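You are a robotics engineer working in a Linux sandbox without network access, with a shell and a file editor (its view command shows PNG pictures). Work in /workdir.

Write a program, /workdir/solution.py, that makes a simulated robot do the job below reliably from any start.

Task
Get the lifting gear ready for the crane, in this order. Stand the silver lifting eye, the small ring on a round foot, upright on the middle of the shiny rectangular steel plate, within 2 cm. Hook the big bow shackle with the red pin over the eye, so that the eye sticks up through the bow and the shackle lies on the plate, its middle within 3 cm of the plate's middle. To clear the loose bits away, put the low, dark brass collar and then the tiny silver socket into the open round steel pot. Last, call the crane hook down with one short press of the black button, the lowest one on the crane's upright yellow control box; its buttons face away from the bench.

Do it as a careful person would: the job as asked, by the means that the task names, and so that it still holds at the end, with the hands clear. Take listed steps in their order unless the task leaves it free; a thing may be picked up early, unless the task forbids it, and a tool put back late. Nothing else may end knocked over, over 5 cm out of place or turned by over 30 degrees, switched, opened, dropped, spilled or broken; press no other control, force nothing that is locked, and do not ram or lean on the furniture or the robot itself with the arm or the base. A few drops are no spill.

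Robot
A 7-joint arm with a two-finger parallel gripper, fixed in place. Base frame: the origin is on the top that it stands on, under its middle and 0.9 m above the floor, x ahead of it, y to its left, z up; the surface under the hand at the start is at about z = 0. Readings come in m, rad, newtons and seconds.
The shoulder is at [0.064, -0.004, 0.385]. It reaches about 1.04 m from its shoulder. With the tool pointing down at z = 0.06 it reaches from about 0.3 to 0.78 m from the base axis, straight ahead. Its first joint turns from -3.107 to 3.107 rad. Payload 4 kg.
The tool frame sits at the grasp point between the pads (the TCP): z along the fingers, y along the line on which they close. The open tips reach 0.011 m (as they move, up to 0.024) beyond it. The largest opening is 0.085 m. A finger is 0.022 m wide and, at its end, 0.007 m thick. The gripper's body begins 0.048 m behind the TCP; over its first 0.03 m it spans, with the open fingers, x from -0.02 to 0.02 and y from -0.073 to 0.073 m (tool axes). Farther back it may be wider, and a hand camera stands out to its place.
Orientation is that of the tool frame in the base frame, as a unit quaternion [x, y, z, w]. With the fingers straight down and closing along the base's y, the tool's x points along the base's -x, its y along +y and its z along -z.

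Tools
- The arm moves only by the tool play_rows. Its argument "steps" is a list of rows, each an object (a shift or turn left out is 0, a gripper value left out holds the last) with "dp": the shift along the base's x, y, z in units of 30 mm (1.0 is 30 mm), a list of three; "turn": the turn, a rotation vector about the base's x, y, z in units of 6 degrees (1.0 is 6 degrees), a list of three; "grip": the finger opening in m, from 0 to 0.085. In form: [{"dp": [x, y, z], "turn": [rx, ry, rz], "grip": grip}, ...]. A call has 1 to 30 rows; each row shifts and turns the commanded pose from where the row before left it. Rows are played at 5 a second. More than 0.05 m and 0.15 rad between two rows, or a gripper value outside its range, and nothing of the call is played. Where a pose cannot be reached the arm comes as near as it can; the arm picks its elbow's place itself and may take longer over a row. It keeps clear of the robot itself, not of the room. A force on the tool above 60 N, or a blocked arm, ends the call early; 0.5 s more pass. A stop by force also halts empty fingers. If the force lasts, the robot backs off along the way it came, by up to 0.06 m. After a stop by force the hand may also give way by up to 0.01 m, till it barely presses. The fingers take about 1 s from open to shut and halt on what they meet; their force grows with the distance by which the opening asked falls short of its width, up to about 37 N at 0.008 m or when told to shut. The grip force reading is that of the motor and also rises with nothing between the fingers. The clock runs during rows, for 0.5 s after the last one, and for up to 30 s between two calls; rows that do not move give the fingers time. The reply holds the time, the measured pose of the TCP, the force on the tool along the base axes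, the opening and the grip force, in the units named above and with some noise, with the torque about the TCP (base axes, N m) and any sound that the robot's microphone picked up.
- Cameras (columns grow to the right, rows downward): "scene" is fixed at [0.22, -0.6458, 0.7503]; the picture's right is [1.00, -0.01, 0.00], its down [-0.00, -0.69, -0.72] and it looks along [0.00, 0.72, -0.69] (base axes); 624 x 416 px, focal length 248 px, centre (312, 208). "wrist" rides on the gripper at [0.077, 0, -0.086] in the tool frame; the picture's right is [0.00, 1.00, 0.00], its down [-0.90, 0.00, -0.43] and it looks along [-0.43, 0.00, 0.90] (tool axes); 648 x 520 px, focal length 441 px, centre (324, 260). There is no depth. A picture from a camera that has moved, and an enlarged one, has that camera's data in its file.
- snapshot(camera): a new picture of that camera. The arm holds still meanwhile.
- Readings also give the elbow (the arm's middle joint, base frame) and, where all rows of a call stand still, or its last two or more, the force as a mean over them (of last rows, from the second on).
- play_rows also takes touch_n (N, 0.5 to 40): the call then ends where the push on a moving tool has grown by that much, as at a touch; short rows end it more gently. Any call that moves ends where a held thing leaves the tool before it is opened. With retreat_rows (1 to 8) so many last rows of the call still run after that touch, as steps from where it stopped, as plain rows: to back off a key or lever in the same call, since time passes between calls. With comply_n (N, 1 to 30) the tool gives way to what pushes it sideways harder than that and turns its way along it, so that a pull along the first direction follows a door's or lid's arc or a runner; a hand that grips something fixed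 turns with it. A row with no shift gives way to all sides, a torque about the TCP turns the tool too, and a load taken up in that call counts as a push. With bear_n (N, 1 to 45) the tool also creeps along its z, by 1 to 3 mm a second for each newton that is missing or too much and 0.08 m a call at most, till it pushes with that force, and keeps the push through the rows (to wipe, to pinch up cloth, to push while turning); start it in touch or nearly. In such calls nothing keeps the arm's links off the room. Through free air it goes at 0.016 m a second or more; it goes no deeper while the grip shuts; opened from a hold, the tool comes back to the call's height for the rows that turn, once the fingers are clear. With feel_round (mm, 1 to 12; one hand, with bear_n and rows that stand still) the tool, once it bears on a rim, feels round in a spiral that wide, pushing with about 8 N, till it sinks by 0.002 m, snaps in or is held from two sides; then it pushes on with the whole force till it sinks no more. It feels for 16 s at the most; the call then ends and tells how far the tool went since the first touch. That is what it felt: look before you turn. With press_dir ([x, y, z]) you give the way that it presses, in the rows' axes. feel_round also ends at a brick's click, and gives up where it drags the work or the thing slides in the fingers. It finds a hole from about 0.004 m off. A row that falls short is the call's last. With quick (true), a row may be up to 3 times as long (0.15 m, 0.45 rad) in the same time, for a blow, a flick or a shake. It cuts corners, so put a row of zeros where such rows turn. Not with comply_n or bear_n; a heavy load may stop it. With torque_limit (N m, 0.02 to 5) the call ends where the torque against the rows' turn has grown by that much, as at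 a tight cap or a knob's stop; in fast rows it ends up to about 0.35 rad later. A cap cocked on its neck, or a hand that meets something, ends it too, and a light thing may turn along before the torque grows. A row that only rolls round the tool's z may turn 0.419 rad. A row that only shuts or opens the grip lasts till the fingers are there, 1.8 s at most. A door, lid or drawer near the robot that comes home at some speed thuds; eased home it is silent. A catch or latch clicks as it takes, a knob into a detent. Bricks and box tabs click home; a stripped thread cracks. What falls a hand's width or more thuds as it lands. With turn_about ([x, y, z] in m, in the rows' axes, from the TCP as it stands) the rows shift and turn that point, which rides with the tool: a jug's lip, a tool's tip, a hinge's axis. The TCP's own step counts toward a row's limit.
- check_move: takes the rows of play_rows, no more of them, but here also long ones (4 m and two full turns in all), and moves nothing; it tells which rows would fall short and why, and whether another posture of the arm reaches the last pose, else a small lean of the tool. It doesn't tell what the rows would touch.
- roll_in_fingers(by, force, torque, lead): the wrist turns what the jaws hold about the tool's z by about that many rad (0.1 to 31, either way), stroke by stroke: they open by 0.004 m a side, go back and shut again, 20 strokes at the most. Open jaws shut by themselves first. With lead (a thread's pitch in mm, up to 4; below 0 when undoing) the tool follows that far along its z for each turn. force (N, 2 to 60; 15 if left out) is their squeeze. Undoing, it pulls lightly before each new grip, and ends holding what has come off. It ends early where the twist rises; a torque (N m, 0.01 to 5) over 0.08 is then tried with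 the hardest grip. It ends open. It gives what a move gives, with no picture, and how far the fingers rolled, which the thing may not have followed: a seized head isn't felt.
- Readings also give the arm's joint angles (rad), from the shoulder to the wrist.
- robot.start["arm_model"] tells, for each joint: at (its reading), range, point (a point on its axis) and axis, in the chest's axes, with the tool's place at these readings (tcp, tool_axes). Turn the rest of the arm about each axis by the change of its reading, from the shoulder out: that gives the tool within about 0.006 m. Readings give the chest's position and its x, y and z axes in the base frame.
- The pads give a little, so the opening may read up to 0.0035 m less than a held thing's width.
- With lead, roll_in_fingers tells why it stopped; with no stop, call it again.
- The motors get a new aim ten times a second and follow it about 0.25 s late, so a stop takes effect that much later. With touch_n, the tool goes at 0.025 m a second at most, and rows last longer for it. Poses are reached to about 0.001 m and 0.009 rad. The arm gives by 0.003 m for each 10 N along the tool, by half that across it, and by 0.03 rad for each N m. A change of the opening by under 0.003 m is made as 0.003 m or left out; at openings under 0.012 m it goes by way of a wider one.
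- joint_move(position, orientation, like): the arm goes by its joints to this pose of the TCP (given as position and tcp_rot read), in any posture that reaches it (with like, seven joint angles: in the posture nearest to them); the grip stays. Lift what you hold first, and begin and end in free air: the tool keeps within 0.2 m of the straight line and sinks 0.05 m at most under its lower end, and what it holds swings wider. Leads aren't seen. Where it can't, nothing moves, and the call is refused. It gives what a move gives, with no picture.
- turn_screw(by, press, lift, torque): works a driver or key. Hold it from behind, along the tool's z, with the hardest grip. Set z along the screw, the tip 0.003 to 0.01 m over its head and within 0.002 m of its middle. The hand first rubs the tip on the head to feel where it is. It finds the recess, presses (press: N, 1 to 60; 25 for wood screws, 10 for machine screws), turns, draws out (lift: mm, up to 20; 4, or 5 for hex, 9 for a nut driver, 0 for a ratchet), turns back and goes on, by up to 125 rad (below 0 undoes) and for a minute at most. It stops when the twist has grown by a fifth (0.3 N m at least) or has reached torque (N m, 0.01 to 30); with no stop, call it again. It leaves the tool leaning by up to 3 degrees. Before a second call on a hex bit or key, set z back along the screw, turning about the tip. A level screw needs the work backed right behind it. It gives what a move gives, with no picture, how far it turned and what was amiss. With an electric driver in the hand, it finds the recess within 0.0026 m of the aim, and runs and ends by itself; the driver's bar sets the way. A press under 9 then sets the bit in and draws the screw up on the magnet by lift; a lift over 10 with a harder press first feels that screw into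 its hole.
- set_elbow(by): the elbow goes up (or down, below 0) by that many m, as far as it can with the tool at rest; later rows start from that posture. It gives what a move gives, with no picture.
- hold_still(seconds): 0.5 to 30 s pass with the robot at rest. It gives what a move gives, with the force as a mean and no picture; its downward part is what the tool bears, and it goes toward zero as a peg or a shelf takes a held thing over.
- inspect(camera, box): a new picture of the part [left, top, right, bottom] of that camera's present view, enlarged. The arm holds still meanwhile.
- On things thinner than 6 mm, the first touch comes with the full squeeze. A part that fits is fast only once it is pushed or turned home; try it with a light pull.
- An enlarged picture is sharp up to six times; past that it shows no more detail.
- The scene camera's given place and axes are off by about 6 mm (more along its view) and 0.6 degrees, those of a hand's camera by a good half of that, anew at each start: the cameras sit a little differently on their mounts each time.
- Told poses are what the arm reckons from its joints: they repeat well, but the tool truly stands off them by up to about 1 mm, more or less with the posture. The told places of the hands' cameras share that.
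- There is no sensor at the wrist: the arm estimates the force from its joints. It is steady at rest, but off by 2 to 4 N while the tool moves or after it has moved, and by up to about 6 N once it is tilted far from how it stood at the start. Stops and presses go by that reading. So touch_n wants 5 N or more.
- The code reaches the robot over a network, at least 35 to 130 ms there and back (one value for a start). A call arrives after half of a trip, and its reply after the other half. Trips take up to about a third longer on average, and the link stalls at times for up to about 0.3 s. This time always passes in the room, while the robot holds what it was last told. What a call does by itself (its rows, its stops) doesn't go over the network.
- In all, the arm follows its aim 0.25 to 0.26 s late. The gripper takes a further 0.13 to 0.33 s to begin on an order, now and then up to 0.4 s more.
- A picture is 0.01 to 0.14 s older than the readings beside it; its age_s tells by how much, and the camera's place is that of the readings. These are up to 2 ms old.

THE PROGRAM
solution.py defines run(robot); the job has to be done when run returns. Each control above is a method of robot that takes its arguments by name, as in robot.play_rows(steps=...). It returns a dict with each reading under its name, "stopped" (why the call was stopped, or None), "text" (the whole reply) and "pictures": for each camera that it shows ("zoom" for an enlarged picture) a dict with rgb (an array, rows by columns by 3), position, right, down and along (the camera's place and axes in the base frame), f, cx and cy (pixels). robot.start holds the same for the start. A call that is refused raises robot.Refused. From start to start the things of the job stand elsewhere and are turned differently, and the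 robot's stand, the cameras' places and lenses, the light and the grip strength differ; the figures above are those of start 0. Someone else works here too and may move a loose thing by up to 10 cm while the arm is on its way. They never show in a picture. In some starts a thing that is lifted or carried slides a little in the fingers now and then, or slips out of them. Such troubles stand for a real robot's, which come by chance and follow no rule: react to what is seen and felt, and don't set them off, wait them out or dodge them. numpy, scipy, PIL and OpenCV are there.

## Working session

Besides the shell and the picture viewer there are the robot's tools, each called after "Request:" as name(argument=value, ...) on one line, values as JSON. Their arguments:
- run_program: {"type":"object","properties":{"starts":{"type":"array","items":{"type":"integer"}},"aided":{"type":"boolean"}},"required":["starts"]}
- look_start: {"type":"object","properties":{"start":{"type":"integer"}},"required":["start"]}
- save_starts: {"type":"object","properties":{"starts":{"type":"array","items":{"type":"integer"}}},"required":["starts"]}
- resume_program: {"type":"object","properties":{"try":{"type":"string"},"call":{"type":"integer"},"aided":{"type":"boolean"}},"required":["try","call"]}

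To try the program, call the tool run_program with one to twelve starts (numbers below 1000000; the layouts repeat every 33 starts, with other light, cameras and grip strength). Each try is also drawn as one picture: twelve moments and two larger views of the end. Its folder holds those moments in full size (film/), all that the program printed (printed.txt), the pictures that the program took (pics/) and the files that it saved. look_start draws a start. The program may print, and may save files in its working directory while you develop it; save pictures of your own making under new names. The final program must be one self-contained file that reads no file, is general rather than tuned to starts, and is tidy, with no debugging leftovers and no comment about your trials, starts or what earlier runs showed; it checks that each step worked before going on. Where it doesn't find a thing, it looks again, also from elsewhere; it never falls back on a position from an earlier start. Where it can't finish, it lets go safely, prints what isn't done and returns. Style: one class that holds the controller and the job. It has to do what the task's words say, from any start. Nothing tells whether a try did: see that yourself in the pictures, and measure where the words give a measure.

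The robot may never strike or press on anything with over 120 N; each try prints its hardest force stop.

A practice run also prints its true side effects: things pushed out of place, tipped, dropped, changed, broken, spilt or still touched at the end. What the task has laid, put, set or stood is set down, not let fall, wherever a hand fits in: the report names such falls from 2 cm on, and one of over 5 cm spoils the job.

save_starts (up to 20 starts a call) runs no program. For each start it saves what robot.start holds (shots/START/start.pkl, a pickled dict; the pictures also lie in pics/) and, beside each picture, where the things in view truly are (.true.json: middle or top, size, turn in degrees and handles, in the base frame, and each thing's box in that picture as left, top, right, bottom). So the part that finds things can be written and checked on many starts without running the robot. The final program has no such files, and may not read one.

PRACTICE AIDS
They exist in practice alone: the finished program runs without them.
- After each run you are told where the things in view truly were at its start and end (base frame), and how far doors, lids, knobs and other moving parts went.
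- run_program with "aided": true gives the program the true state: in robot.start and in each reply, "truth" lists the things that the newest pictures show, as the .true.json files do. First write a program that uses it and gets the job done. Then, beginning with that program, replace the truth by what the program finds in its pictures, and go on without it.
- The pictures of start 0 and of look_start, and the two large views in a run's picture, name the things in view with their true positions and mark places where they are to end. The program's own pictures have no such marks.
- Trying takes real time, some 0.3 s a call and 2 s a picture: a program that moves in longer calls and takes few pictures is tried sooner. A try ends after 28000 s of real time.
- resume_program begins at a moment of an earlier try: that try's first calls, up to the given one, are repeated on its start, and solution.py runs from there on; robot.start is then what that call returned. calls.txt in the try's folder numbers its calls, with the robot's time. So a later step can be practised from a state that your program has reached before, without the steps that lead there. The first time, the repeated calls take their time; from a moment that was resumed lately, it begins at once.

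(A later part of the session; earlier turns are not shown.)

```bash
cd /workdir; cat dev/p3_job.py
```

```text
class LiftingGearJob:
    """The controller and the job. A setback raises RuntimeError; the job then goes on from what it sees."""

    def __init__(self, robot):
        self.robot = robot
        self.reply = self.hand = None
        self.held = None
        self.things = {}
        self.last_seen = {}
        self.upset = set()
        self.box = None
        self.box_doubt = 0.0
        self.crane = dict(CRANE)
        self.hook_called = False
        self.camera_error = np.eye(4)
        self.wood = None
        self.unswept = np.ones((len(CLUTTER_PROBES),) + GROUND.shape[:2], bool)
        self.clutter = None
        told = {key: np.array(value) for key, value in robot.start['arm_model'].items()}
        self.arm = SimpleNamespace(angles=told['at'], limits=told['range'].T, points=told['point'], axes=told['axis'],
                                   hand=pose(told['tcp'], told['tool_axes'].T), chest=robot.start['chest position'])
        self.take_in(robot.start)

    # ------------------------------------------------------------ moving

    def take_in(self, reply):
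        self.reply = reply
        self.hand = pose(reply['position'], Rotation.from_quat(reply['tcp_rot']).as_matrix())

    @property
    def opening(self):
        return self.reply['opening']

    @property
    def load(self):
        """Balls around what is held, in the tool frame."""
        points = carried(self.held.frame, THINGS[self.held.name].hull) if self.held else np.zeros((0, 3))
        return np.column_stack([points, np.full(len(points), 0.002)])

    def set_fingers(self, opening):
        self.take_in(self.robot.play_rows(steps=[{'grip': float(min(opening, OPEN))}]))

    def check_hold(self):
        if self.held and (self.opening < self.held.width / 2 or 'left the tool' in (self.reply['stopped'] or '')):
            raise RuntimeError(f'the {self.held.name} slipped out of the fingers')

    def play(self, hands, **options):
        """Plays the rows that lead from the first pose through the others, till one is stopped."""
        shifts = np.diff(place_of(hands), axis=0) / ROW_SHIFT
        axes = Rotation.from_matrix(hands[:, :3, :3])
        turns = (axes[1:] * axes[:-1].inv()).as_rotvec() / ROW_TURN
        rows = [{'dp': shift.tolist(), 'turn': turn.tolist()} for shift, turn in zip(shifts, turns)]
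        for first in range(0, len(rows), ROWS_PER_CALL):
            self.take_in(self.robot.play_rows(steps=rows[first:first + ROWS_PER_CALL], **options))
            self.check_hold()
            if self.reply['stopped']:
                break

    def follow(self, hands, **options):
        """Goes through some poses; returns whether a touch ended that early. From a hindrance it backs off."""
        hands = np.concatenate([[self.hand], hands])
        self.play(hands, **options)
        stopped = self.reply['stopped']
        if not stopped and (length(place_of(self.hand) - place_of(hands[-1])) > 0.01
                            or angle_between(self.hand, hands[-1]) > 0.05):
            stopped = 'the hand fell short'
            self.play(straight(hands[-1], self.hand))
        if stopped and 'touch_n' not in options:
            reached = length(place_of(hands) - place_of(self.hand)).argmin()
            self.play(straight(self.hand, *hands[max(reached - 4, 0):max(reached, 1)][::-1]))
            raise RuntimeError(stopped)
        return bool(stopped)

    def slide(self, *goals, step=0.02, **options):
        """Moves in straight lines from goal to goal; returns whether a touch ended that early."""
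        return self.follow(straight(self.hand, *goals, step=step)[1:], **options)

    def rooms(self, points, radii, skip=()):
        """How far sets of balls keep from each known obstacle, and from the low clutter on the bench."""
        distances = [block(np.eye(4), *extents)(points) for extents in STAND]
        if self.box is not None:
            distances += [block(self.box, *extents)(points) - self.box_doubt * (name == 'box')
                          for name, extents in self.crane.items() if name not in skip]
        for name, frame in self.things.items():
            if name not in skip:
                body = THINGS[name]
                extents = body.middle[:, None] + body.size[:, None] * [-0.5, 0.5] - [[0], [0], [0.001]]
                distances.append(block(frame, *extents, body.rounding)(points))
        low = np.ones(points.shape[:-1])
        if self.clutter is not None:
            layers = joined(sample(self.clutter, (points[..., :2] - GROUND[0, 0, :2]) / CELL),
                            points[..., 2:] - CLUTTER_TOPS)
            distances, low = distances + [layers[..., -1]], layers[..., :-1].min(-1)
        return (np.array(distances) - radii).min(-1), (low - radii).min(-1)

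    def strain(self, hands, angles, places, opening, skip=(), margin=0.02):
        """For each pose: how far it is out of reach or in collision, and how crowded it is."""
        bare_hand = hand_balls(opening)
        balls = np.vstack([bare_hand, self.load])
        shoulder, elbow, wrist = (places[..., joint, None, :] for joint in (1, 3, 5))
        shares = np.array([[0], [0.25], [0.5], [0.75]])
        points = np.concatenate([carried(hands, balls[:, :3]), elbow + shares * (wrist - elbow),
                                 elbow + 0.7 * shares[1:] * (shoulder - elbow)], -2)
        radii = np.concatenate([balls[:, 3], np.full(7, ARM_RADIUS)])
        span = length(place_of(hands) - WRIST_TO_TCP * hands[..., :3, 2] - SHOULDER)
        overrun = np.maximum(abs(angles - np.clip(angles, *self.arm.limits)) - 0.005, 0).sum(-1)
        rooms, low_room = self.rooms(points, radii, skip)
        lowest = (points[..., :len(bare_hand), 2] - bare_hand[:, 3]).min(-1)
        excess = (abs(span - np.clip(span, *WRIST_SPAN)) + 0.1 * overrun
                  + np.maximum(0.001 - lowest, 0) + np.maximum(0.002 - rooms, 0).sum(0))
        crowding = (np.maximum(1 - rooms / margin, 0) ** 2).sum(0) + np.maximum(1 - low_room / margin, 0) ** 2
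        stretch = (np.maximum(span - WRIST_SPAN[1] + 0.03, 0) / 0.025) ** 2
        contortion = np.minimum(np.maximum(abs(angles) - EASY_ANGLES, 0) ** 2 * 5, 1.5).sum(-1)
        return excess, crowding + stretch + contortion + 300 * np.maximum(0.002 - low_room, 0)

    def present(self):
        """The hand's pose in polar form, its twist counted as the wrist is wound, and the joint angles."""
        polar, angles = to_polar(self.hand), np.array(self.reply['joint angles'])
        wound = angles[2] * np.cos(angles[3]) + angles[4] * np.cos(angles[5]) + angles[6]
        polar[3] = wound + wrapped(polar[3] - wound)
        return polar, angles

    def choose(self, hands_for, low, high, wish, opening, skip=(), margin=0.02):
        """The parameters of the best among a family of moves, or None; hands_for lists each move's poses."""
        start, start_angles = self.present()

        def rate(parameters):
            hands = hands_for(parameters)
            first = to_polar(hands[:, 0])
            way = np.concatenate([between(start, first, 10), hands], 1)
            angles, places = postures(self.arm, np.tile(start_angles, (len(hands), 1)), way)
            excess, crowding = self.strain(hands, angles[:, 10:], places[:, 10:], opening, skip, margin)
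            effort = 0.25 * length((first - start) * POLAR_WEIGHTS)
            return 2000 * excess.max(-1) + crowding.max(-1) + effort + wish(parameters, hands), excess.max()

        for count in (250, 900):
            best = search(lambda parameters: rate(parameters)[0], low, high, count)
            if rate(best[None])[1] < 0.001:
                return SimpleNamespace(parameters=best, hands=hands_for(best[None])[0])
        return None

    def route(self, goal):
        """Corners, in polar form, of a clear way to a pose; None if none is found."""
        (start, angles), end = self.present(), to_polar(goal)
        angles = angles[None]
        stuck = self.strain(self.hand[None], angles, arm_at(self.arm, angles)[0], self.opening)[0][0]

        def legs(starts, ends, angles, pardon):
            hands = between(starts, ends, 24)
            angles, places = postures(self.arm, angles, hands)
            excess, crowding = self.strain(hands, angles, places, self.opening, margin=0.04)
            burden = 1 + 6 * crowding.mean(-1)
            if self.held:
                height = carried(hands, self.load[:, :3])[..., 2].min(-1)
                over_floor = ~self.on_bench(place_of(hands))
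                burden += (6 * height + 300 * np.maximum(CARRY_HEIGHT - height, 0) + 10 * over_floor).mean(-1)
            cost = (length((ends - starts) * POLAR_WEIGHTS) + 0.02) * burden
            clear = (excess.max(-1) < pardon + 0.0015) & (excess[:, -1] < 0.0015)
            return np.where(clear, cost, np.inf), angles[:, -1]

        ways, costs, direct = start[None, None], np.zeros(1), length((end - start) * POLAR_WEIGHTS)
        best, least = [start, end], legs(start[None], end[None], angles, stuck)[0][0]
        for corners in range(12):
            if least < (2 * direct + 0.4 * corners if corners else 1.3 * direct + 0.05):
                break
            parents = RANDOM.integers(len(ways), size=160)
            last = ways[parents, -1]
            scatter = RANDOM.normal(size=last.shape) * RANDOM.uniform(0.2, 1, (len(last), 1)) ** 2
            fresh = last + RANDOM.uniform(0, 1, (len(last), 1)) * (end - last) + scatter * POLAR_SCATTER
            if corners or not np.isfinite(least):
                fresh[::2, 1:] = RANDOM.uniform(*TUCKED, (len(last) // 2, 5))
                fresh[::2, 0] += RANDOM.normal(size=len(last) // 2) * 0.3
            cost, reached = legs(last, fresh, angles[parents], stuck if ways.shape[1] == 1 else 0)
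            keep = np.isfinite(cost)
            if keep.any():
                ways = np.concatenate([ways[parents], fresh[:, None]], 1)[keep]
                costs, angles = (costs[parents] + cost)[keep], reached[keep]
                totals = costs + legs(ways[:, -1], end[None], angles, 0)[0]
                if totals.min() < least:
                    best, least = [*ways[totals.argmin()], end], totals.min()
        return best if np.isfinite(least) else None

    def travel(self, goal):
        """Goes to a pose through free air; tells whether there was a way."""
        corners = self.route(goal)
        if corners is None:
            return False
        hands = np.concatenate([[self.hand]] + [between(*leg, 200) for leg in zip(corners, corners[1:])])
        axes = Rotation.from_matrix(hands[:, :3, :3])
        shift, turn = (0.02, 0.09) if self.held else (0.035, 0.125)
        covered = np.cumsum(np.maximum(length(np.diff(place_of(hands), axis=0)) / shift,
                                       (axes[1:] * axes[:-1].inv()).magnitude() / turn))
        paces = np.concatenate([[0.4], np.ones(int(covered[-1]) + 1), [0.4]]).cumsum()
        self.follow(hands[1:][np.searchsorted(covered, paces / paces[-1] * covered[-1] - 1e-9)])
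        return True

    def begin(self, move, purpose):
        """Goes to the first pose of a chosen move."""
        if move is None or not self.travel(move.hands[0]):
            raise RuntimeError(f'there is no clear way to {purpose}')

    # ------------------------------------------------------------ looking

    def take_picture(self, camera='wrist', part=None):
        """A new picture, or an enlarged part of one, with the robot's own fingers marked as hiding it."""
        reply = self.robot.inspect(camera=camera, box=part) if part else self.robot.snapshot(camera=camera)
        correction = self.hand @ self.camera_error @ np.linalg.inv(self.hand) if camera == 'wrist' else np.eye(4)
        picture = picture_from(reply['pictures']['zoom' if part else camera], correction)
        picture.camera = camera
        if self.wood is not None:
            for finger in np.swapaxes(hand_balls(self.opening)[:32].reshape(2, 2, 8, 4), 0, 1):
                for link in (finger[:, :3], finger[:, 2:5], finger[:, 4:]):
                    cover(picture, self.hand, link.reshape(-1, 4) + [0, 0, 0, 0.001])
        return picture

    def enlarged(self, picture, body, frame):
        pixels = pixels_of(picture, carried(frame, body.hull))
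        share = max(1.3 * (np.ptp(pixels, axis=0) / picture.size).max() + 0.06, 1 / 6)
        if share > 0.6:
            return picture
        half = share * picture.size / 2
        middle = np.clip((pixels.min(0) + pixels.max(0)) / 2, half, picture.size - half)
        return self.take_picture(picture.camera, [int(edge) for edge in (*(middle - half), *(middle + half))])

    def view(self, spot, distance, sight=-UP):
        """Brings the hand's camera to look at a spot, as nearly along sight as is safe; tells if it did."""
        ray = CAMERA_AXES @ unit(np.array([0, -0.1, 1]))

        def hands_for(parameters):
            axes = hand_axes(*parameters.T[:3])
            return pose(spot - (axes @ (CAMERA_PLACE + parameters[:, 3:] * ray)[..., None])[..., 0], axes)[:, None]

        def wish(parameters, hands):
            return (4 * (1 - hands[:, 0, :3, :3] @ ray @ sight) + abs(parameters[:, 3] / distance - 1)
                    + 0.2 * (parameters[:, 1:3] ** 2).sum(-1))

        move = self.choose(hands_for, [-4, -1.1, -1.1, 0.8 * distance], [4, 1.1, 1.1, 1.5 * distance],
                           wish, self.opening, margin=0.05)
        return move is not None and self.travel(move.hands[0])

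    def on_bench(self, places):
        return carried(np.linalg.inv(self.box), places)[..., 1] > BENCH_EDGE

    def floor_at(self, places, name):
        """The height of what the named thing would lie on at each place."""
        heights = np.zeros(places.shape[:-1])
        if name != 'plate' and 'plate' in self.things:
            local = abs(carried(np.linalg.inv(self.things['plate']), places))
            heights = heights + PLATE_TOP * (local < THINGS['plate'].size / 2)[..., :2].all(-1)
        if name != 'pot' and 'pot' in self.things:
            heights = heights + POT_FLOOR * (length((places - place_of(self.things['pot']))[..., :2]) < 0.04)
        return heights

    def bare_in(self, picture, wood, names):
        """Where a picture shows the bench's wood or one of the named things."""
        bare = stuffs(picture, wood)['wood']
        for name in names:
            body, frame = THINGS[name], self.things[name]
            if sample(picture.clear, pixels_of(picture, carried(frame, body.hull))).any():
                bare[silhouette(picture, body, frame, 0.007) & (picture.clear > 0)] = 1
        if self.held:
            bare[silhouette(picture, THINGS[self.held.name], self.hand @ self.held.frame, 0.005)] = 0
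        return bare

    def sweep(self, picture, bare, slack=0.0):
        """Notes as free the space through which a picture shows bare ground; wide clutter counts as tall."""
        for layer, height in zip(self.unswept, CLUTTER_PROBES):
            layer &= ~shrunk(sample(bare, pixels_of(picture, GROUND + height * UP)) > 0.5, slack / CELL)
        open_bench = self.on_bench(GROUND - 0.02 * self.box[:3, 1]) & (block(np.eye(4), *STAND[0])(GROUND) > 0.07)
        layers = list(np.logical_and.accumulate(self.unswept) & open_bench)
        layers = [np.uint8(layer) for layer in layers + [shrunk(layers[-1], 0.045 / CELL)]]
        self.clutter = np.dstack([np.clip(cv2.distanceTransform(1 - layer, cv2.DIST_L2, 3) - cv2.distanceTransform(
            layer, cv2.DIST_L2, 3), -4, 100) * CELL for layer in layers])

    def screens(self, name):
        """The meshes of things that may hide part of the named one."""
        frames = {**self.things, **({self.held.name: self.hand @ self.held.frame} if self.held else {})}
        return [carried(frame, THINGS[other].mesh) for other, frame in frames.items() if other not in (name, 'plate')]

    def confirm(self, picture, name, guess):
        """Fits a thing closely near a guessed pose, and notes it if it is there; one that was handled may lean."""
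        body, known = THINGS[name], self.things.get(name)
        if sample(picture.clear, pixels_of(picture, carried(guess, body.hull))).mean() < 0.15:
            return False
        close, screens = self.enlarged(picture, body, guess), self.screens(name)
        flat = laid(body, guess, self.floor_at(carried(guess, body.middle), name))
        turn, spin = 0.35 * (rest_of(body, guess).period > 0), 0.2 * (body.rests[0].period > 0)

        def bettered(best, starts, play, axes=np.eye(3)):
            trial = max((fit([close], body, start, play, 0.3 * body.step, 0.1 * body.step, axes, screens, True)
                         for start in starts), key=lambda result: result[1])
            return trial if trial[1] > best[1] + 0.06 else best

        best = flat, 0
        if guess is known:
            best = bettered(best, [flat], (0.002, 0.002, 0, 0, 0, turn / 8))
        best = bettered(best, [flat], (0.008, 0.008, 0, 0, 0, turn))
        if name in self.upset and best[1] < (0.72 if spin else body.mark):
            floors = np.unique(self.floor_at(carried(guess, body.hull), name))
            leans = about(carried(guess, body.middle), LEANS @ guess[:3, :3].T) @ guess
            best = bettered(best, [shifted(lean, (floor - bottom(body, lean)) * UP) for lean in leans for floor in floors],
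                            (0.01, 0.01, 0.01, 0.15, 0.15, spin), guess[:3, :3])
        frame, score = best
        if score < body.mark - BENEFIT_OF_DOUBT or not looks_right(close, self.wood, body, frame):
            return False
        if known is None or gap(known, frame) > 0.012:
            bare = self.bare_in(close, self.wood, set(self.things) - {name})
            if score < body.mark + max(leak(close, bare, body, frame) - LEAK_LIMIT, 0):
                return False
        self.things[name] = frame
        return True

    def candidates(self, picture, name):
        """Poses at which a picture may show a thing, the likeliest first; one that was handled may lie on its side."""
        body, masks = THINGS[name], stuffs(picture, self.wood)
        axis = np.arange(-0.95, 0.95, body.step)
        places = np.stack(np.meshgrid(axis, axis, [0.0]), -1).reshape(-1, 3)
        places = places[self.on_bench(places) & (length(places) < 0.95)]
        places[:, 2] = self.floor_at(places, name)
        window = int(0.7 * body.size.max() * picture.focus / picture.place[2]) + 1
        unlike_wood = cv2.blur(masks['dark'] + masks['steel'], (window, window))
        places = places[sample(unlike_wood, pixels_of(picture, places + 0.7 * body.size[2] * UP)) > 0.04]
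        bare, guesses = self.bare_in(picture, self.wood, set(self.things) - {name}), []
        for lying in body.rests if name in self.upset else body.rests[:1]:
            play = (body.step, body.step, 0, 0, 0, 4 * body.step / body.size.max() * (lying.period > 0))
            guesses += [fit([picture], body, guess, play, 0.4 * body.step, 0.001, screens=self.screens(name))
                        for guess in scan(picture, bare, body, lying, places)]
        return [frame for frame, score in sorted(guesses, key=lambda guess: -guess[1])
                if score > 0.35 and looks_right(picture, self.wood, body, frame)
                and leak(picture, bare, body, frame) < 2 * LEAK_LIMIT]

    def see(self, *names, picture=None):
        """Looks for things from where the hand is, first where they were; returns those that it found."""
        picture = picture or self.take_picture()
        found = [name for name in names
                 if (name in self.things and self.confirm(picture, name, self.things[name]))
                 or any(self.confirm(picture, name, guess) for guess in self.candidates(picture, name)[:5])]
        self.sweep(picture, self.bare_in(picture, self.wood, self.things))
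        return found

    def seek(self, names, around):
        """Looks over the bench, outward from a place and from several heights, till the things are found."""
        cells = GROUND[::5, ::5].reshape(-1, 3)
        cells = cells[self.on_bench(cells) & (abs(length(cells) - 0.55) < 0.35)]
        for distance, views in ((0.3, 2 * (set(names) <= self.upset)), (0.45, 10), (0.33, 16)):
            unseen = cells[np.argsort(length(cells - around))]
            for _ in range(views):
                missing = [name for name in names if name not in self.things]
                if not missing or not len(unseen):
                    break
                nearest = length(unseen - unseen[0])
                shown = nearest < 0.1 * distance
                if self.view(unseen[nearest < 0.45 * distance].mean(0), distance):
                    picture = self.take_picture()
                    self.see(*missing, picture=picture)
                    border = max(0.4 * THINGS[name].size.max() for name in missing) * picture.focus / distance
                    inner = np.uint8(shrunk(np.pad(picture.clear[1:-1, 1:-1], 1), max(border, 45)))
                    shown |= sample(inner, pixels_of(picture, unseen + 0.03 * UP)) > 0
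                unseen = unseen[~shown]
            if views:
                self.upset |= set(names) - set(self.things)
        for name in names:
            if name not in self.things:
                raise RuntimeError(f'the {name} is not to be seen')

    def forget(self, name):
        self.last_seen[name] = place_of(self.things.pop(name))

    def look_at(self, name, *others):
        """Finds a thing's pose from close above, seeking it where it has gone; others near it are checked too."""
        for _ in range(4):
            if name not in self.things:
                self.seek([name], self.last_seen.get(name, place_of(self.hand)))
            before, others = self.things[name], [other for other in others if other in self.things]
            self.view(carried(before, THINGS[name].middle), 0.2 + 0.7 * max(THINGS[name].size.max(), 0.1))
            found = self.see(name, *others)
            if name not in found:
                self.forget(name)
            elif gap(before, self.things[name]) < 0.03:
                return found
        raise RuntimeError(f'the {name} could not be made out')

    def sight_box(self, picture, doubt):
        """Corrects the control box's frame from a picture; tells whether the box was made out."""
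        play = doubt, doubt, 0, 0, 0, 0.04 * (picture.camera == 'wrist')
        frame, score = fit([self.enlarged(picture, BOX, self.box)], BOX, self.box, play, 0.002 + doubt / 12, 0.0012)
        if score > 0.4:
            self.box = frame
        return score > 0.4

    def get_bearings(self):
        """Draws the hand in, calibrates its camera on the pads, and finds the crane's box and the bench."""
        self.set_fingers(OPEN)
        picture = self.take_picture()
        pads, score = fit([picture], PADS, self.hand, (0.014, 0.014, 0.014, 0.004, 0.004, 0.01), 0.001, 0.0003,
                          picture.axes)
        if score > 0.5:
            self.camera_error = np.linalg.inv(pads) @ self.hand
        scenes = [self.take_picture('scene')]
        for azimuth in (to_polar(self.hand)[0], 0, 0.8, -0.8):
            now = to_polar(self.hand)
            self.slide(*between(now, np.array([azimuth, 0.3, 0.29, *now[3:]]), 8), touch_n=15)
            scenes.append(self.take_picture('scene'))
            self.box = box_in(scenes[-1])
            if self.box is not None and self.sight_box(scenes[-1], 0.05):
                break
        else:
            raise RuntimeError('the control box is not to be seen')
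        for scene in scenes:
            self.sweep(scene, self.bare_in(scene, wood_colour(scene), ()), 0.025)
        self.box_doubt = 0.05
        ahead = SHOULDER * [1, 1, 0] + 0.4 * self.box[:3, 0]
        self.view(ahead, 0.45)
        self.wood = wood_colour(self.take_picture())
        for turn in (0, 0.4, -0.4):
            middle = carried(self.box, BOX.middle + 0.05 * UP)
            if (self.view(middle, 0.4, unit(level(bearing(middle) + turn) - 0.6 * UP))
                    and self.sight_box(self.take_picture(), 0.06)):
                self.box_doubt = 0.0
                break
        self.seek(list(THINGS), ahead)
```

```bash
cd /workdir; cat dev/p4_steps.py dev/p5_entry.py dev/wrap.py
```

```text
    # ------------------------------------------------------------ taking and setting down

    def grips_for(self, name):
        return rest_of(THINGS[name], self.things[name]).grips

    def plan_grasp(self, name, grips):
        """The pose to look from, the poses on the way in and the grasp itself, by one of the grips."""
        frame, first = self.things[name], grips[0]
        base = frame @ np.linalg.inv(rest_of(THINGS[name], frame).frame)
        aim = -frame[:3, 2] if name in ('eye', 'shackle') and grips is not END_GRIPS else -UP
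        tips, floor = hand_balls(first.width)[:32:8], self.floor_at(place_of(base), name)
        spots, sides, depths, widths = (np.array([getattr(each, trait) for each in grips])
                                        for trait in ('spot', 'side', 'depth', 'width'))

        def hands_for(parameters):
            which = parameters[:, 3].astype(int)
            axes = hand_axes(sides[which] + parameters[:, 0], parameters[:, 1], parameters[:, 2])
            grasp = base @ pose(spots[which] - axes[..., 2] * (tip_depth(widths) - depths)[which, None], axes)
            lowest = (carried(grasp, tips[:, :3])[..., 2] - tips[:, 3]).min(-1, keepdims=True)
            grasp = shifted(grasp, np.maximum(floor + 0.002 - lowest, 0) * UP)
            return np.stack([shifted(grasp, (0.7 * UP - 0.3 * grasp[:, :3, 2]) * rise)
                             for rise in (0.095, 0.05, 0.02, 0)], 1)

        def wish(parameters, hands):
            slant = np.arccos(np.clip(hands[:, -1, :3, 2] @ aim, -1, 1))
            askew = parameters[:, 2] ** 2 + (first.twist < 1) * parameters[:, 0] ** 2
            return 2 * (slant / first.lean) ** 2 + 100 * askew + 40 * widths[parameters[:, 3].astype(int)]

        play = np.array([first.twist, first.lean, 0.05])
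        skip = [name] + [other for other in ('eye', 'shackle')
                         if other in self.things and gap(self.things[other], frame) < 0.03]
        return self.choose(hands_for, [*-play, 0], [*play, len(grips) - 1e-6], wish, first.opening, skip)

    def close_in(self, name, grips):
        """Brings the open fingers just over a thing; returns the grip and its poses, or None if the thing moved."""
        planned_for = self.things[name]
        move = self.plan_grasp(name, grips)
        self.begin(move, f'take the {name}')
        chosen, hands = grips[int(move.parameters[3])], move.hands
        for stage in (0, 1):
            if not self.see(name):
                self.look_at(name)
                return None
            if gap(planned_for, self.things[name]) > 0.006 or angle_between(planned_for, self.things[name]) > 0.15:
                return None
            hands = self.things[name] @ np.linalg.inv(planned_for) @ move.hands
            if stage == 0:
                self.set_fingers(chosen.opening)
                self.slide(hands[1])
        return chosen, hands

    def grasp(self, name, grips=None):
        """Closes the fingers on a thing, after a last look at it; returns the poses of the way back."""
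        for _ in range(5):
            self.set_fingers(OPEN)
            ready = self.close_in(name, grips or self.grips_for(name))
            if ready:
                break
        else:
            raise RuntimeError(f'the {name} does not keep still')
        frame, (chosen, (over, near, _, closed)) = self.things[name], ready
        waist = -0.008 * frame[:3, 0] * (chosen.width > 0.07)
        self.upset.add(name)
        self.slide(shifted(near, waist), shifted(closed, waist), closed, touch_n=10)
        if length(place_of(self.hand) - place_of(closed)) < 0.004:
            self.set_fingers(0)
        if abs(self.opening - chosen.width) > chosen.slack:
            self.set_fingers(chosen.opening)
            self.slide(shifted(near, waist), over)
            raise RuntimeError(f'the fingers missed the {name}')
        self.held = SimpleNamespace(name=name, frame=np.linalg.inv(self.hand) @ frame, width=self.opening,
                                    lying=rest_of(THINGS[name], frame).frame)
        self.forget(name)
        return near, over

    def pick(self, name, grips=None):
        self.slide(*self.grasp(name, grips), step=0.012)
        self.inspect_load()

    def inspect_load(self):
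        """Checks the hold; the heavy shackle may droop between the pads, so its pose is found anew."""
        self.check_hold()
        if self.held.name != 'shackle':
            return
        body, frame = THINGS['shackle'], self.hand @ self.held.frame
        close = self.enlarged(self.take_picture(), body, frame)
        (_, before), (frame, score) = (
            fit([close], body, frame, play, 0.35 * body.step, 0.1 * body.step, self.hand[:3, :3])
            for play in ((0.001, 0.0005, 0.001, 0, 0, 0), (0.008, 0.0005, 0.012, 0, 0.35, 0)))
        if score > max(0.45, before + 0.08):
            self.held.frame = np.linalg.inv(self.hand) @ frame

    def settled(self):
        """The load's pose in the hand once it rests: the heavy shackle then swings level between the pads."""
        if self.held.name != 'shackle':
            return self.held.frame
        return about(SHACKLE_PIVOT, [0, np.arcsin(self.held.frame[2, 0]), 0]) @ self.held.frame

    def bring(self, target, plan):
        """Carries the load over its target, till a look from there bears the plan out; returns its poses."""
        for _ in range(5):
            planned_for, held = self.things[target], self.settled()
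            move = plan()
            self.begin(move, f'bring the {self.held.name} to the {target}')
            self.inspect_load()
            if not self.see(target):
                self.look_at(target)
                self.begin(move, f'bring the {self.held.name} to the {target}')
            if gap(planned_for, self.things[target]) < 0.008 and angle_between(held, self.settled()) < 0.1:
                return self.corrected(move.hands, target, planned_for, held)
        raise RuntimeError(f'the {target} does not keep still')

    def corrected(self, hands, target, planned_for, held):
        """Planned poses, shifted by what the target and the load in the fingers have moved since."""
        slid = hands[-1, :3, :3] @ (place_of(self.settled()) - place_of(held))
        return shifted(hands, (place_of(self.things[target]) - place_of(planned_for)) * [1, 1, 0] - slid)

    def plan_setting(self, goals, play, rise, wish, skip=(), spot=np.zeros(3)):
        """Poses over one of the goals for the load, which may be turned about a spot; the last is 1 cm over it."""
        in_hand = np.linalg.inv(self.settled())

        def hands_for(parameters):
            turn = about(spot, parameters[:, 2:3] * UP) @ about(spot, parameters[:, :3] * [1, 1, 0])
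            there = goals[parameters[:, 3].astype(int)] @ turn @ in_hand
            return np.stack([shifted(there, height * UP) for height in (rise, rise / 2, 0.01)], 1)

        return self.choose(hands_for, [*-np.array(play), 0], [*play, len(goals) - 1e-6],
                           lambda parameters, hands: wish(parameters), min(self.opening + 0.025, OPEN), skip)

    def lower(self, *hands):
        """Lowers the load through planned poses and on till it rests; returns how much too high it did."""
        force, last = 15 if self.held.name == 'shackle' else 7, hands[-1]
        if not self.slide(*hands, step=0.008, touch_n=force):
            self.slide(shifted(last, -0.018 * UP), step=0.002, touch_n=force)
        return self.hand[2, 3] - last[2, 3] + 0.01

    def let_go(self, spare, *way_out):
        """Opens the fingers by spare and leaves; the load is noted as lying where it was let go."""
        name, frame = self.held.name, self.hand @ self.settled()
        self.held = None
        self.things[name] = laid(THINGS[name], frame, self.floor_at(place_of(frame), name))
        self.set_fingers(self.opening + spare)
        self.slide(*way_out)

    def put_aside(self):
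        """Sets the load down on a free part of the bench, lying as it was found."""
        places = GROUND[::4, ::4].reshape(-1, 3)
        places = places[self.on_bench(places - 0.08 * self.box[:3, 1]) & (length(places) < 0.75)]
        distances = length(places - place_of(self.hand))
        places, distances = places[np.argsort(distances)[:600]], np.sort(distances)[:600]
        goals = upright(places, RANDOM.uniform(-np.pi, np.pi, len(places))) @ self.held.lying

        def wish(parameters):
            which = parameters[:, 3].astype(int)
            rooms, low_room = self.rooms(places[which, None] + 0.01 * UP, 0)
            return 3 * distances[which] + 30 * np.maximum(0.09 - np.minimum(rooms.min(0), low_room), 0)

        move = self.plan_setting(goals, (0.01, 0.01, 0.01), 0.08, wish)
        self.begin(move, f'set the {self.held.name} down')
        self.lower(move.hands[-1])
        self.let_go(0.025, move.hands[0])

    def recover(self):
        """Empties the hand after a setback, and raises it."""
        self.take_in(self.robot.hold_still(seconds=1))
        if self.held and self.opening > self.held.width / 2:
            self.slide(shifted(self.hand, max(0.13 - self.hand[2, 3], 0) * UP), step=0.012)
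            self.put_aside()
        elif self.held:
            self.last_seen[self.held.name], self.held = place_of(self.hand @ self.held.frame), None
            self.slide(shifted(self.hand, max(0.13 - self.hand[2, 3], 0) * UP))

    # ------------------------------------------------------------ the steps of the job

    def eye_stands(self):
        eye, plate = self.things.get('eye'), self.things.get('plate')
        if eye is None or plate is None:
            return False
        ringed = 'shackle' in self.things and gap(self.things['shackle'], eye) < 0.03
        return eye[2, 2] > 0.97 and gap(eye, plate) < (0.017 if ringed else 0.012)

    def stand_eye(self):
        self.look_at('plate')
        if 'shackle' in self.things and gap(self.things['shackle'], self.things['plate']) < 0.09:
            self.pick('shackle')
            self.put_aside()
        self.look_at('eye')
        if self.things['eye'][2, 2] < 0.5 and self.plan_grasp('eye', self.grips_for('eye')) is None:
            self.pick('eye', END_GRIPS)
            return self.put_aside()
        self.pick('eye')

        def wish(parameters):
            return 40 * (parameters[:, :2] ** 2).sum(-1) + 3 * parameters[:, 2] ** 2 + 5 * (abs(parameters[:, 2]) > 0.3)

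        hands = self.bring('plate', lambda: self.plan_setting(
            self.things['plate'] @ upright([0, 0, PLATE_TOP], [0, np.pi]), (0.45, 0.45, 1.6), 0.12, wish))
        self.lower(hands[-1])
        self.let_go(0.03, hands[0])
        self.set_fingers(OPEN)
        self.look_at('eye', 'plate')

    def shackle_hooked(self):
        if not self.eye_stands() or 'shackle' not in self.things:
            return False
        shackle = self.things['shackle']
        eye = carried(np.linalg.inv(shackle), place_of(self.things['eye']))
        return length(eye - EYE_IN_BOW) < 0.015 and shackle[2, 2] > 0.99 and gap(shackle, self.things['plate']) < 0.028

    def draw_out_shackle(self):
        """Slides the shackle along the bench to where there is room for the arm and the open hand around it."""
        frame, body, play = self.things['shackle'], THINGS['shackle'], np.array([0.2, 0.2, 0.8])
        proper = frame @ pose(body.rests[0].grips[0].spot + 0.008 * UP, hand_axes(0, 0, 0))

        def motions(parameters):
            return shifted(about(place_of(frame), parameters[:, 2:] * UP), parameters * [1, 1, 0])

        def grasps_for(parameters):
            return np.stack([shifted(motions(parameters) @ proper, rise * UP) for rise in (0.095, 0)], 1)

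        def wish(parameters, _):
            rooms, low_room = self.rooms(carried(motions(parameters) @ frame, body.hull), 0, ['shackle'])
            return (300 * np.maximum(0.015 - np.minimum(rooms.min(0), low_room), 0)
                    + 10 * length(parameters[:, :2]) + parameters[:, 2] ** 2)

        aim = self.choose(grasps_for, -play, play, wish, OPEN, ['shackle'], margin=0.035)
        if aim is None:
            raise RuntimeError('there is no room to take the shackle')
        way_back = np.array(self.grasp('shackle', DRAG_GRIPS))
        start = self.hand

        def hands_for(parameters):
            return np.stack([shifted(motions(share * parameters) @ start, 0.006 * UP)
                             for share in (0.25, 0.5, 0.75, 1)], 1)

        move = self.choose(hands_for, -play, play, lambda parameters, _: length(
            (parameters - aim.parameters) * [100, 100, 10]), self.opening)
        if move is not None:
            self.slide(*shifted(move.hands, -0.005 * UP), step=0.008, touch_n=25)
        self.let_go(0.02, *(self.hand @ np.linalg.inv(start) @ way_back))
        self.set_fingers(OPEN)

    def hook_shackle(self):
        if abs(wrapped(yaw_of(self.things['eye']) - yaw_of(self.things['plate']), np.pi)) > 0.45:
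            return self.stand_eye()
        self.look_at('shackle')
        if self.plan_grasp('shackle', self.grips_for('shackle')) is None:
            return self.draw_out_shackle()
        self.pick('shackle')

        def plan():
            eye = self.things['eye']
            if not self.eye_stands():
                raise RuntimeError('the eye no longer stands on the plate')
            goals = upright(place_of(eye), yaw_of(eye) + np.array([0, np.pi])) @ pose(-EYE_IN_BOW)
            return self.plan_setting(goals, (0.03, 0.1, 0.25), 0.1, lambda parameters: parameters[:, :3] ** 2 @ [200, 60, 10],
                                     ['plate', 'eye'], EYE_IN_BOW)

        hands = self.bring('eye', plan)
        for _ in range(3):
            self.slide(shifted(hands[-1], 0.06 * UP), step=0.01)
            planned_for, held = self.things['eye'], self.settled()
            self.inspect_load()
            if self.confirm(self.take_picture(), 'eye', planned_for):
                hands = self.corrected(hands, 'eye', planned_for, held)
            droop = abs(np.arcsin(self.held.frame[2, 0]))
            ahead = (0.005 + 0.02 * droop) * (hands[-1] @ self.settled())[:3, 0]
            self.slide(shifted(hands[-1], ahead + 0.06 * UP))
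            if self.lower(shifted(hands[-1], ahead + 0.012 * UP), hands[-1]) < 0.006:
                break
        else:
            raise RuntimeError('the shackle does not go down over the eye')
        self.let_go(OPEN, hands[0])
        self.check_plate()

    def check_plate(self):
        if 'eye' not in self.look_at('shackle', 'eye', 'plate'):
            self.look_at('eye', 'plate')

    def in_pot(self, name):
        return name in self.things and 'pot' in self.things and gap(self.things[name], self.things['pot']) < 0.04

    def plan_release(self):
        """Poses on the way into the pot, ending where the load is as low as the hand can bring it."""
        middle, opening, load = place_of(self.things['pot']), self.opening + 0.006, self.load
        balls = np.vstack([hand_balls(opening), load])
        centre = carried(self.held.frame, THINGS[self.held.name].middle)
        inside = [name for name in ('collar', 'socket') if self.in_pot(name)]
        neighbour = place_of(self.things[inside[0]]) - middle if inside else np.zeros(3)

        def hands_for(parameters):
            axes = hand_axes(*parameters.T[:3])
            there = pose(middle + parameters[:, 3:] - axes @ centre, axes)
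            return np.stack([shifted(there, UP * up - axes[..., 2] * out) for out, up in (
                (0.07, 0.06), (0.07, 0), (0.055, 0), (0.04, 0), (0.025, 0), (0.012, 0), (0, 0))], 1)

        def room(hands):
            points = carried(hands, balls[:, :3]) - middle
            wall = np.interp(points[..., 2], *POT_WALL) - length(points[..., :2])
            return (joined(wall, points[..., 2] - POT_WALL[0][-1]) - balls[:, 3]).min((-2, -1))

        def wish(parameters, hands):
            fall = carried(hands[:, -1], load[:, :3])[..., 2].min(-1) - POT_FLOOR
            apart = length(parameters[:, 3:5] - neighbour[:2])
            return (3000 * np.maximum(0.003 - room(hands), 0) + 300 * abs(fall) + (parameters[:, 1:3] ** 2).sum(-1)
                    + 120 * np.maximum((0.031 if inside else 0.014) - apart, 0))

        move = self.choose(hands_for, [-4, -0.8, -0.8, -0.025, -0.025, 0.015], [4, 0.8, 0.8, 0.025, 0.025, 0.06],
                           wish, opening, ['pot'] + inside)
        return move if move and room(move.hands) > 0 else None

    def trace(self, name):
        """Finds a lost bit; one that slipped over the pot's mouth and is nowhere else has fallen into the pot."""
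        place, pot = self.last_seen.get(name, SHOULDER), self.things['pot']
        try:
            self.see(name)
            self.seek([name], place)
        except RuntimeError:
            if gap(pose(place), pot) > POT_WALL[1][-1]:
                raise
            self.things[name] = shifted(pot, POT_FLOOR * UP)

    def put_in_pot(self, name):
        self.look_at('pot')
        if name not in self.things:
            return self.trace(name)
        self.look_at(name)
        self.pick(name)
        hands = self.bring('pot', self.plan_release)
        self.slide(hands[1], step=0.012)
        self.slide(hands[-1], step=0.005, touch_n=6)
        if carried(self.hand @ self.held.frame, THINGS[name].middle)[2] > 0.065:
            raise RuntimeError(f'the {name} does not go into the pot')
        self.let_go(0.006, hands[1], hands[0])
        self.set_fingers(OPEN)
        self.look_at('pot', name)

    def plan_press(self):
        """Poses from which the corner of the shut fingers comes straight onto the black button."""
        inward, spot = self.box[:3, 1], carried(self.box, BUTTON)

        def hands_for(parameters):
            axes = hand_axes(*parameters.T)
            corner = np.clip(3 * inward @ axes, -1, 1) * [0.009, 0.005, 0] + [0, 0, 0.0225]
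            touching = pose(spot - (axes @ corner[..., None])[..., 0], axes)
            return np.stack([shifted(touching, -inward * out - axes[..., 2] * back)
                             for out, back in ((0.05, 0.06), (0.01, 0), (-0.003, 0))], 1)

        def wish(parameters, hands):
            return -3 * hands[:, 0, :3, 2] @ inward + 0.3 * hands[:, 0, :3, 0] @ inward

        side = bearing(-inward)
        return self.choose(hands_for, [side - 2, -1.3, -1.3], [side + 2, 1.3, 1.3], wish, 0, ['button', 'box'])

    def call_hook(self):
        self.look_at('plate')
        self.check_plate()
        if not self.shackle_hooked():
            return
        for outward in (0.5, 0.9, 0.2):
            sight = self.box[:3, :3] @ unit(np.array([1, outward, -0.4]))
            if self.view(carried(self.box, BUTTON + 0.03 * UP), 0.25, sight):
                picture = self.take_picture()
                if self.sight_box(picture, 0.01):
                    keys = pixels_of(picture, carried(self.box, [BUTTON, WHITE_BUTTON]))
                    black, white = sample(picture.colours, keys)[:, 2]
                    if black < white - 0.5:
                        break
        else:
            raise RuntimeError('the black button is not to be seen')
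        self.set_fingers(0)
        self.crane['hook'] = LOWERED_HOOK
        move, inward = self.plan_press(), self.box[:3, 1]
        self.begin(move, 'press the black button')
        self.slide(move.hands[1], step=0.012)
        depths = np.array([0, 0.005, 0.01, 0.015, 0.02, 0.005, -0.005])
        self.play(shifted(self.hand, depths[:, None] * inward), touch_n=15, retreat_rows=2)
        self.hook_called = 'click' in str(self.reply.get('heard'))
        self.slide(move.hands[0])

    def steps(self):
        """The steps in their order: what each is called, whether it is done, and how it is done."""
        return [('stand the eye on the plate', self.eye_stands(), self.stand_eye),
                ('hook the shackle over the eye', self.shackle_hooked(), self.hook_shackle),
                ('put the collar into the pot', self.in_pot('collar'), lambda: self.put_in_pot('collar')),
                ('put the socket into the pot', self.in_pot('socket'), lambda: self.put_in_pot('socket')),
                ('call the hook down', self.hook_called, self.call_hook)]

    def give_up(self, reason):
        """Empties the hand, right below it if there is no other way, and tells what is left to do."""
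        with suppress(RuntimeError, self.robot.Refused):
            self.recover()
        with suppress(RuntimeError, self.robot.Refused):
            if self.held:
                over = self.hand
                self.lower(shifted(over, (0.01 - place_of(over @ self.settled())[2]) * UP))
                self.let_go(0.025, over)
        for title, done, _ in self.steps():
            if not done:
                print(f'Not done: {title} ({reason})')

    def run(self):
        setback, reason = False, 'the steps before it did not hold'
        for _ in range(ROUNDS):
            try:
                if setback:
                    self.recover()
                if self.wood is None:
                    self.get_bearings()
                left = [do for _, done, do in self.steps() if not done]
                if not left:
                    return
                left[0]()
                setback = False
            except (RuntimeError, self.robot.Refused) as error:
                setback, reason = True, error
        self.give_up(reason)


def run(robot):
    LiftingGearJob(robot).run()


import pickle, time, traceback
NOTES = open('notes.txt', 'w')
NAMES = {'plate': 'jig plate', 'eye': 'lifting eye', 'shackle': 'big bow shackle', 'pot': 'oil pot', 'collar': 'brass collar', 'socket': 'socket'}
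LAST = {}
_fit, _looks, _leak = fit, looks_right, leak
def leak(*a):
    LAST['leak'] = r = _leak(*a); return r
def fit(*a, **k):
    LAST['fit'] = r = _fit(*a, **k); LAST.setdefault('fits', []).append(r); return r
def looks_right(*a):
    LAST['looks'] = r = _looks(*a); return r
def mm(v): return np.round(np.asarray(v) * 1000).astype(int).tolist()
class Recorder:
    def __init__(s, robot):
        s.robot, s.start, s.Refused, s.calls, s.truth, s.job = robot, robot.start, robot.Refused, [], {}, None
        s.keep(robot.start, 'start', {})
    def keep(s, r, name, k):
        c = dict(r); c['pictures'] = {n: {a: b for a, b in p.items() if a != 'rgb'} for n, p in (r.get('pictures') or {}).items()}
        j = s.job
        state = j and dict(hand=j.hand, opening=j.opening, things=dict(j.things), box=j.box, camera_error=j.camera_error, wood=j.wood, held=j.held and dict(vars(j.held)))
        s.calls.append((name, k, c, state))
        for t in r.get('truth') or []:
            o = s.truth.get(t['name'])
            if j and o and t['name'] in NAMES.values() and not (j.held and NAMES[j.held.name] == t['name']) and np.linalg.norm(np.array(o['centre']) - t['centre']) > 0.012:
                j.note('MOVED', t['name'], mm(o['centre']), mm(t['centre']), t.get('yaw'), t.get('tilt'))
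            s.truth[t['name']] = t
        if j and r.get('heard'): j.note('heard', r['heard'])
        if j and r.get('stopped'): j.note('stopped', r['stopped'][:50], np.round(r['force'], 1).tolist())
    def __getattr__(s, name):
        def call(**k):
            try: r = getattr(s.robot, name)(**k)
            except s.Refused as e:
                s.job.note('REFUSED', name, e); s.calls.append((name, k, None, None)); raise
            s.keep(r, name, k); return r
        return call
class Logged(LiftingGearJob):
    def __init__(s, robot):
        super().__init__(robot); robot.job = s; s.t0 = time.process_time()
    def note(s, *a):
        print('%3d t%.0f c%.0f' % (len(s.robot.calls) - 1, s.reply['time'], time.process_time() - s.t0), *a, file=NOTES, flush=True)
    def err(s, name, frame):
        t = s.robot.truth.get(NAMES[name])
        if not t: return 'at %s yaw %.0f tilt %.0f' % (mm(place_of(frame)), np.degrees(yaw_of(frame)), np.degrees(np.arccos(min(1, frame[2, 2]))))
        h = {'plate': 0.01, 'eye': 0.031, 'shackle': 0.014, 'pot': 0.04, 'collar': 0.01, 'socket': 0.014}[name]
        c = carried(frame, [-0.0075 * 0 * (name == 'shackle'), 0, h]); per = THINGS[name].rests[0].period
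        return 'err %s yaw %.0f tilt %.0f/%s' % (mm(c - t['centre']), np.degrees(wrapped(yaw_of(frame) - np.radians(t['yaw']), per)) if per else 0, np.degrees(np.arccos(min(1, frame[2, 2]))), t.get('tilt'))
    def confirm(s, picture, name, guess, *a):
        LAST.clear(); r = super().confirm(picture, name, guess, *a)
        if 'fit' in LAST:
            f = s.things[name] if r else LAST['fits'][0][0]
            s.note('  confirm', name, r, '/'.join('%.2f' % x[1] for x in LAST['fits']), '' if LAST.get('looks', True) else 'LOOKS', 'leak %.2f' % LAST['leak'] if 'leak' in LAST else '', s.err(name, f))
        else: s.note('  confirm', name, 'hidden')
        return r
    def sight_box(s, picture, doubt):
        r = super().sight_box(picture, doubt); f, sc = LAST['fit']
        t = s.robot.truth.get('crane hoist down button'); k = s.robot.truth.get('big bow shackle')
        s.note('  box', picture.camera, r, '%.2f' % sc, mm(place_of(f)), '%.1f' % np.degrees(yaw_of(f)), 'err', t and mm((carried(f, [0, 0, 0.16]) - t['centre']) @ f[:3, :3]))
        return r
    def inspect_load(s):
        LAST.clear(); super().inspect_load(); LAST.setdefault('fits', [])
        s.note('  load', s.held.name, '/'.join('%.2f' % x[1] for x in LAST['fits']), mm(place_of(s.held.frame)), s.err(s.held.name, s.hand @ s.held.frame), 'op', s.opening)
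    def choose(s, *a, **k):
        r = super().choose(*a, **k); who = traceback.extract_stack()[-2].name
        if r is None: s.note('  NO PLAN', who)
        elif who != 'view': s.note('  plan', who, np.round(r.parameters, 2).tolist())
        return r
    def travel(s, goal):
        r = super().travel(goal); e = length(place_of(s.hand) - place_of(goal))
        if not r or e > 0.004: s.note('  TRAVEL', r, 'off', mm(e), np.round(to_polar(goal), 2).tolist(), np.round(s.reply['joint angles'], 1).tolist())
        return r
    def lower(s, *last):
        r = super().lower(*last); s.note('  lowered', mm(r), np.round(s.reply['force'], 1).tolist()); return r
def _logged(name):
    def method(s, *a, **k):
        s.note(name, *[x for x in a if isinstance(x, (str, list)) and len(str(x)) < 70])
        try: return getattr(LiftingGearJob, name)(s, *a, **k)
        except RuntimeError as e:
            if not getattr(e, 'told', 0): s.note('SETBACK', e); e.told = 1
            raise
    setattr(Logged, name, method)
for _n in 'get_bearings seek look_at grasp bring let_go put_aside recover stand_eye draw_out_shackle hook_shackle put_in_pot trace call_hook'.split(): _logged(_n)
def run(robot):
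    rec = Recorder(robot); job = Logged(rec)
    try: job.run()
    except Exception:
        job.note(traceback.format_exc()); raise
    finally:
        job.note('END', [d for _, d, _ in job.steps()])
        pickle.dump(rec.calls, open('log.pkl', 'wb'))
```

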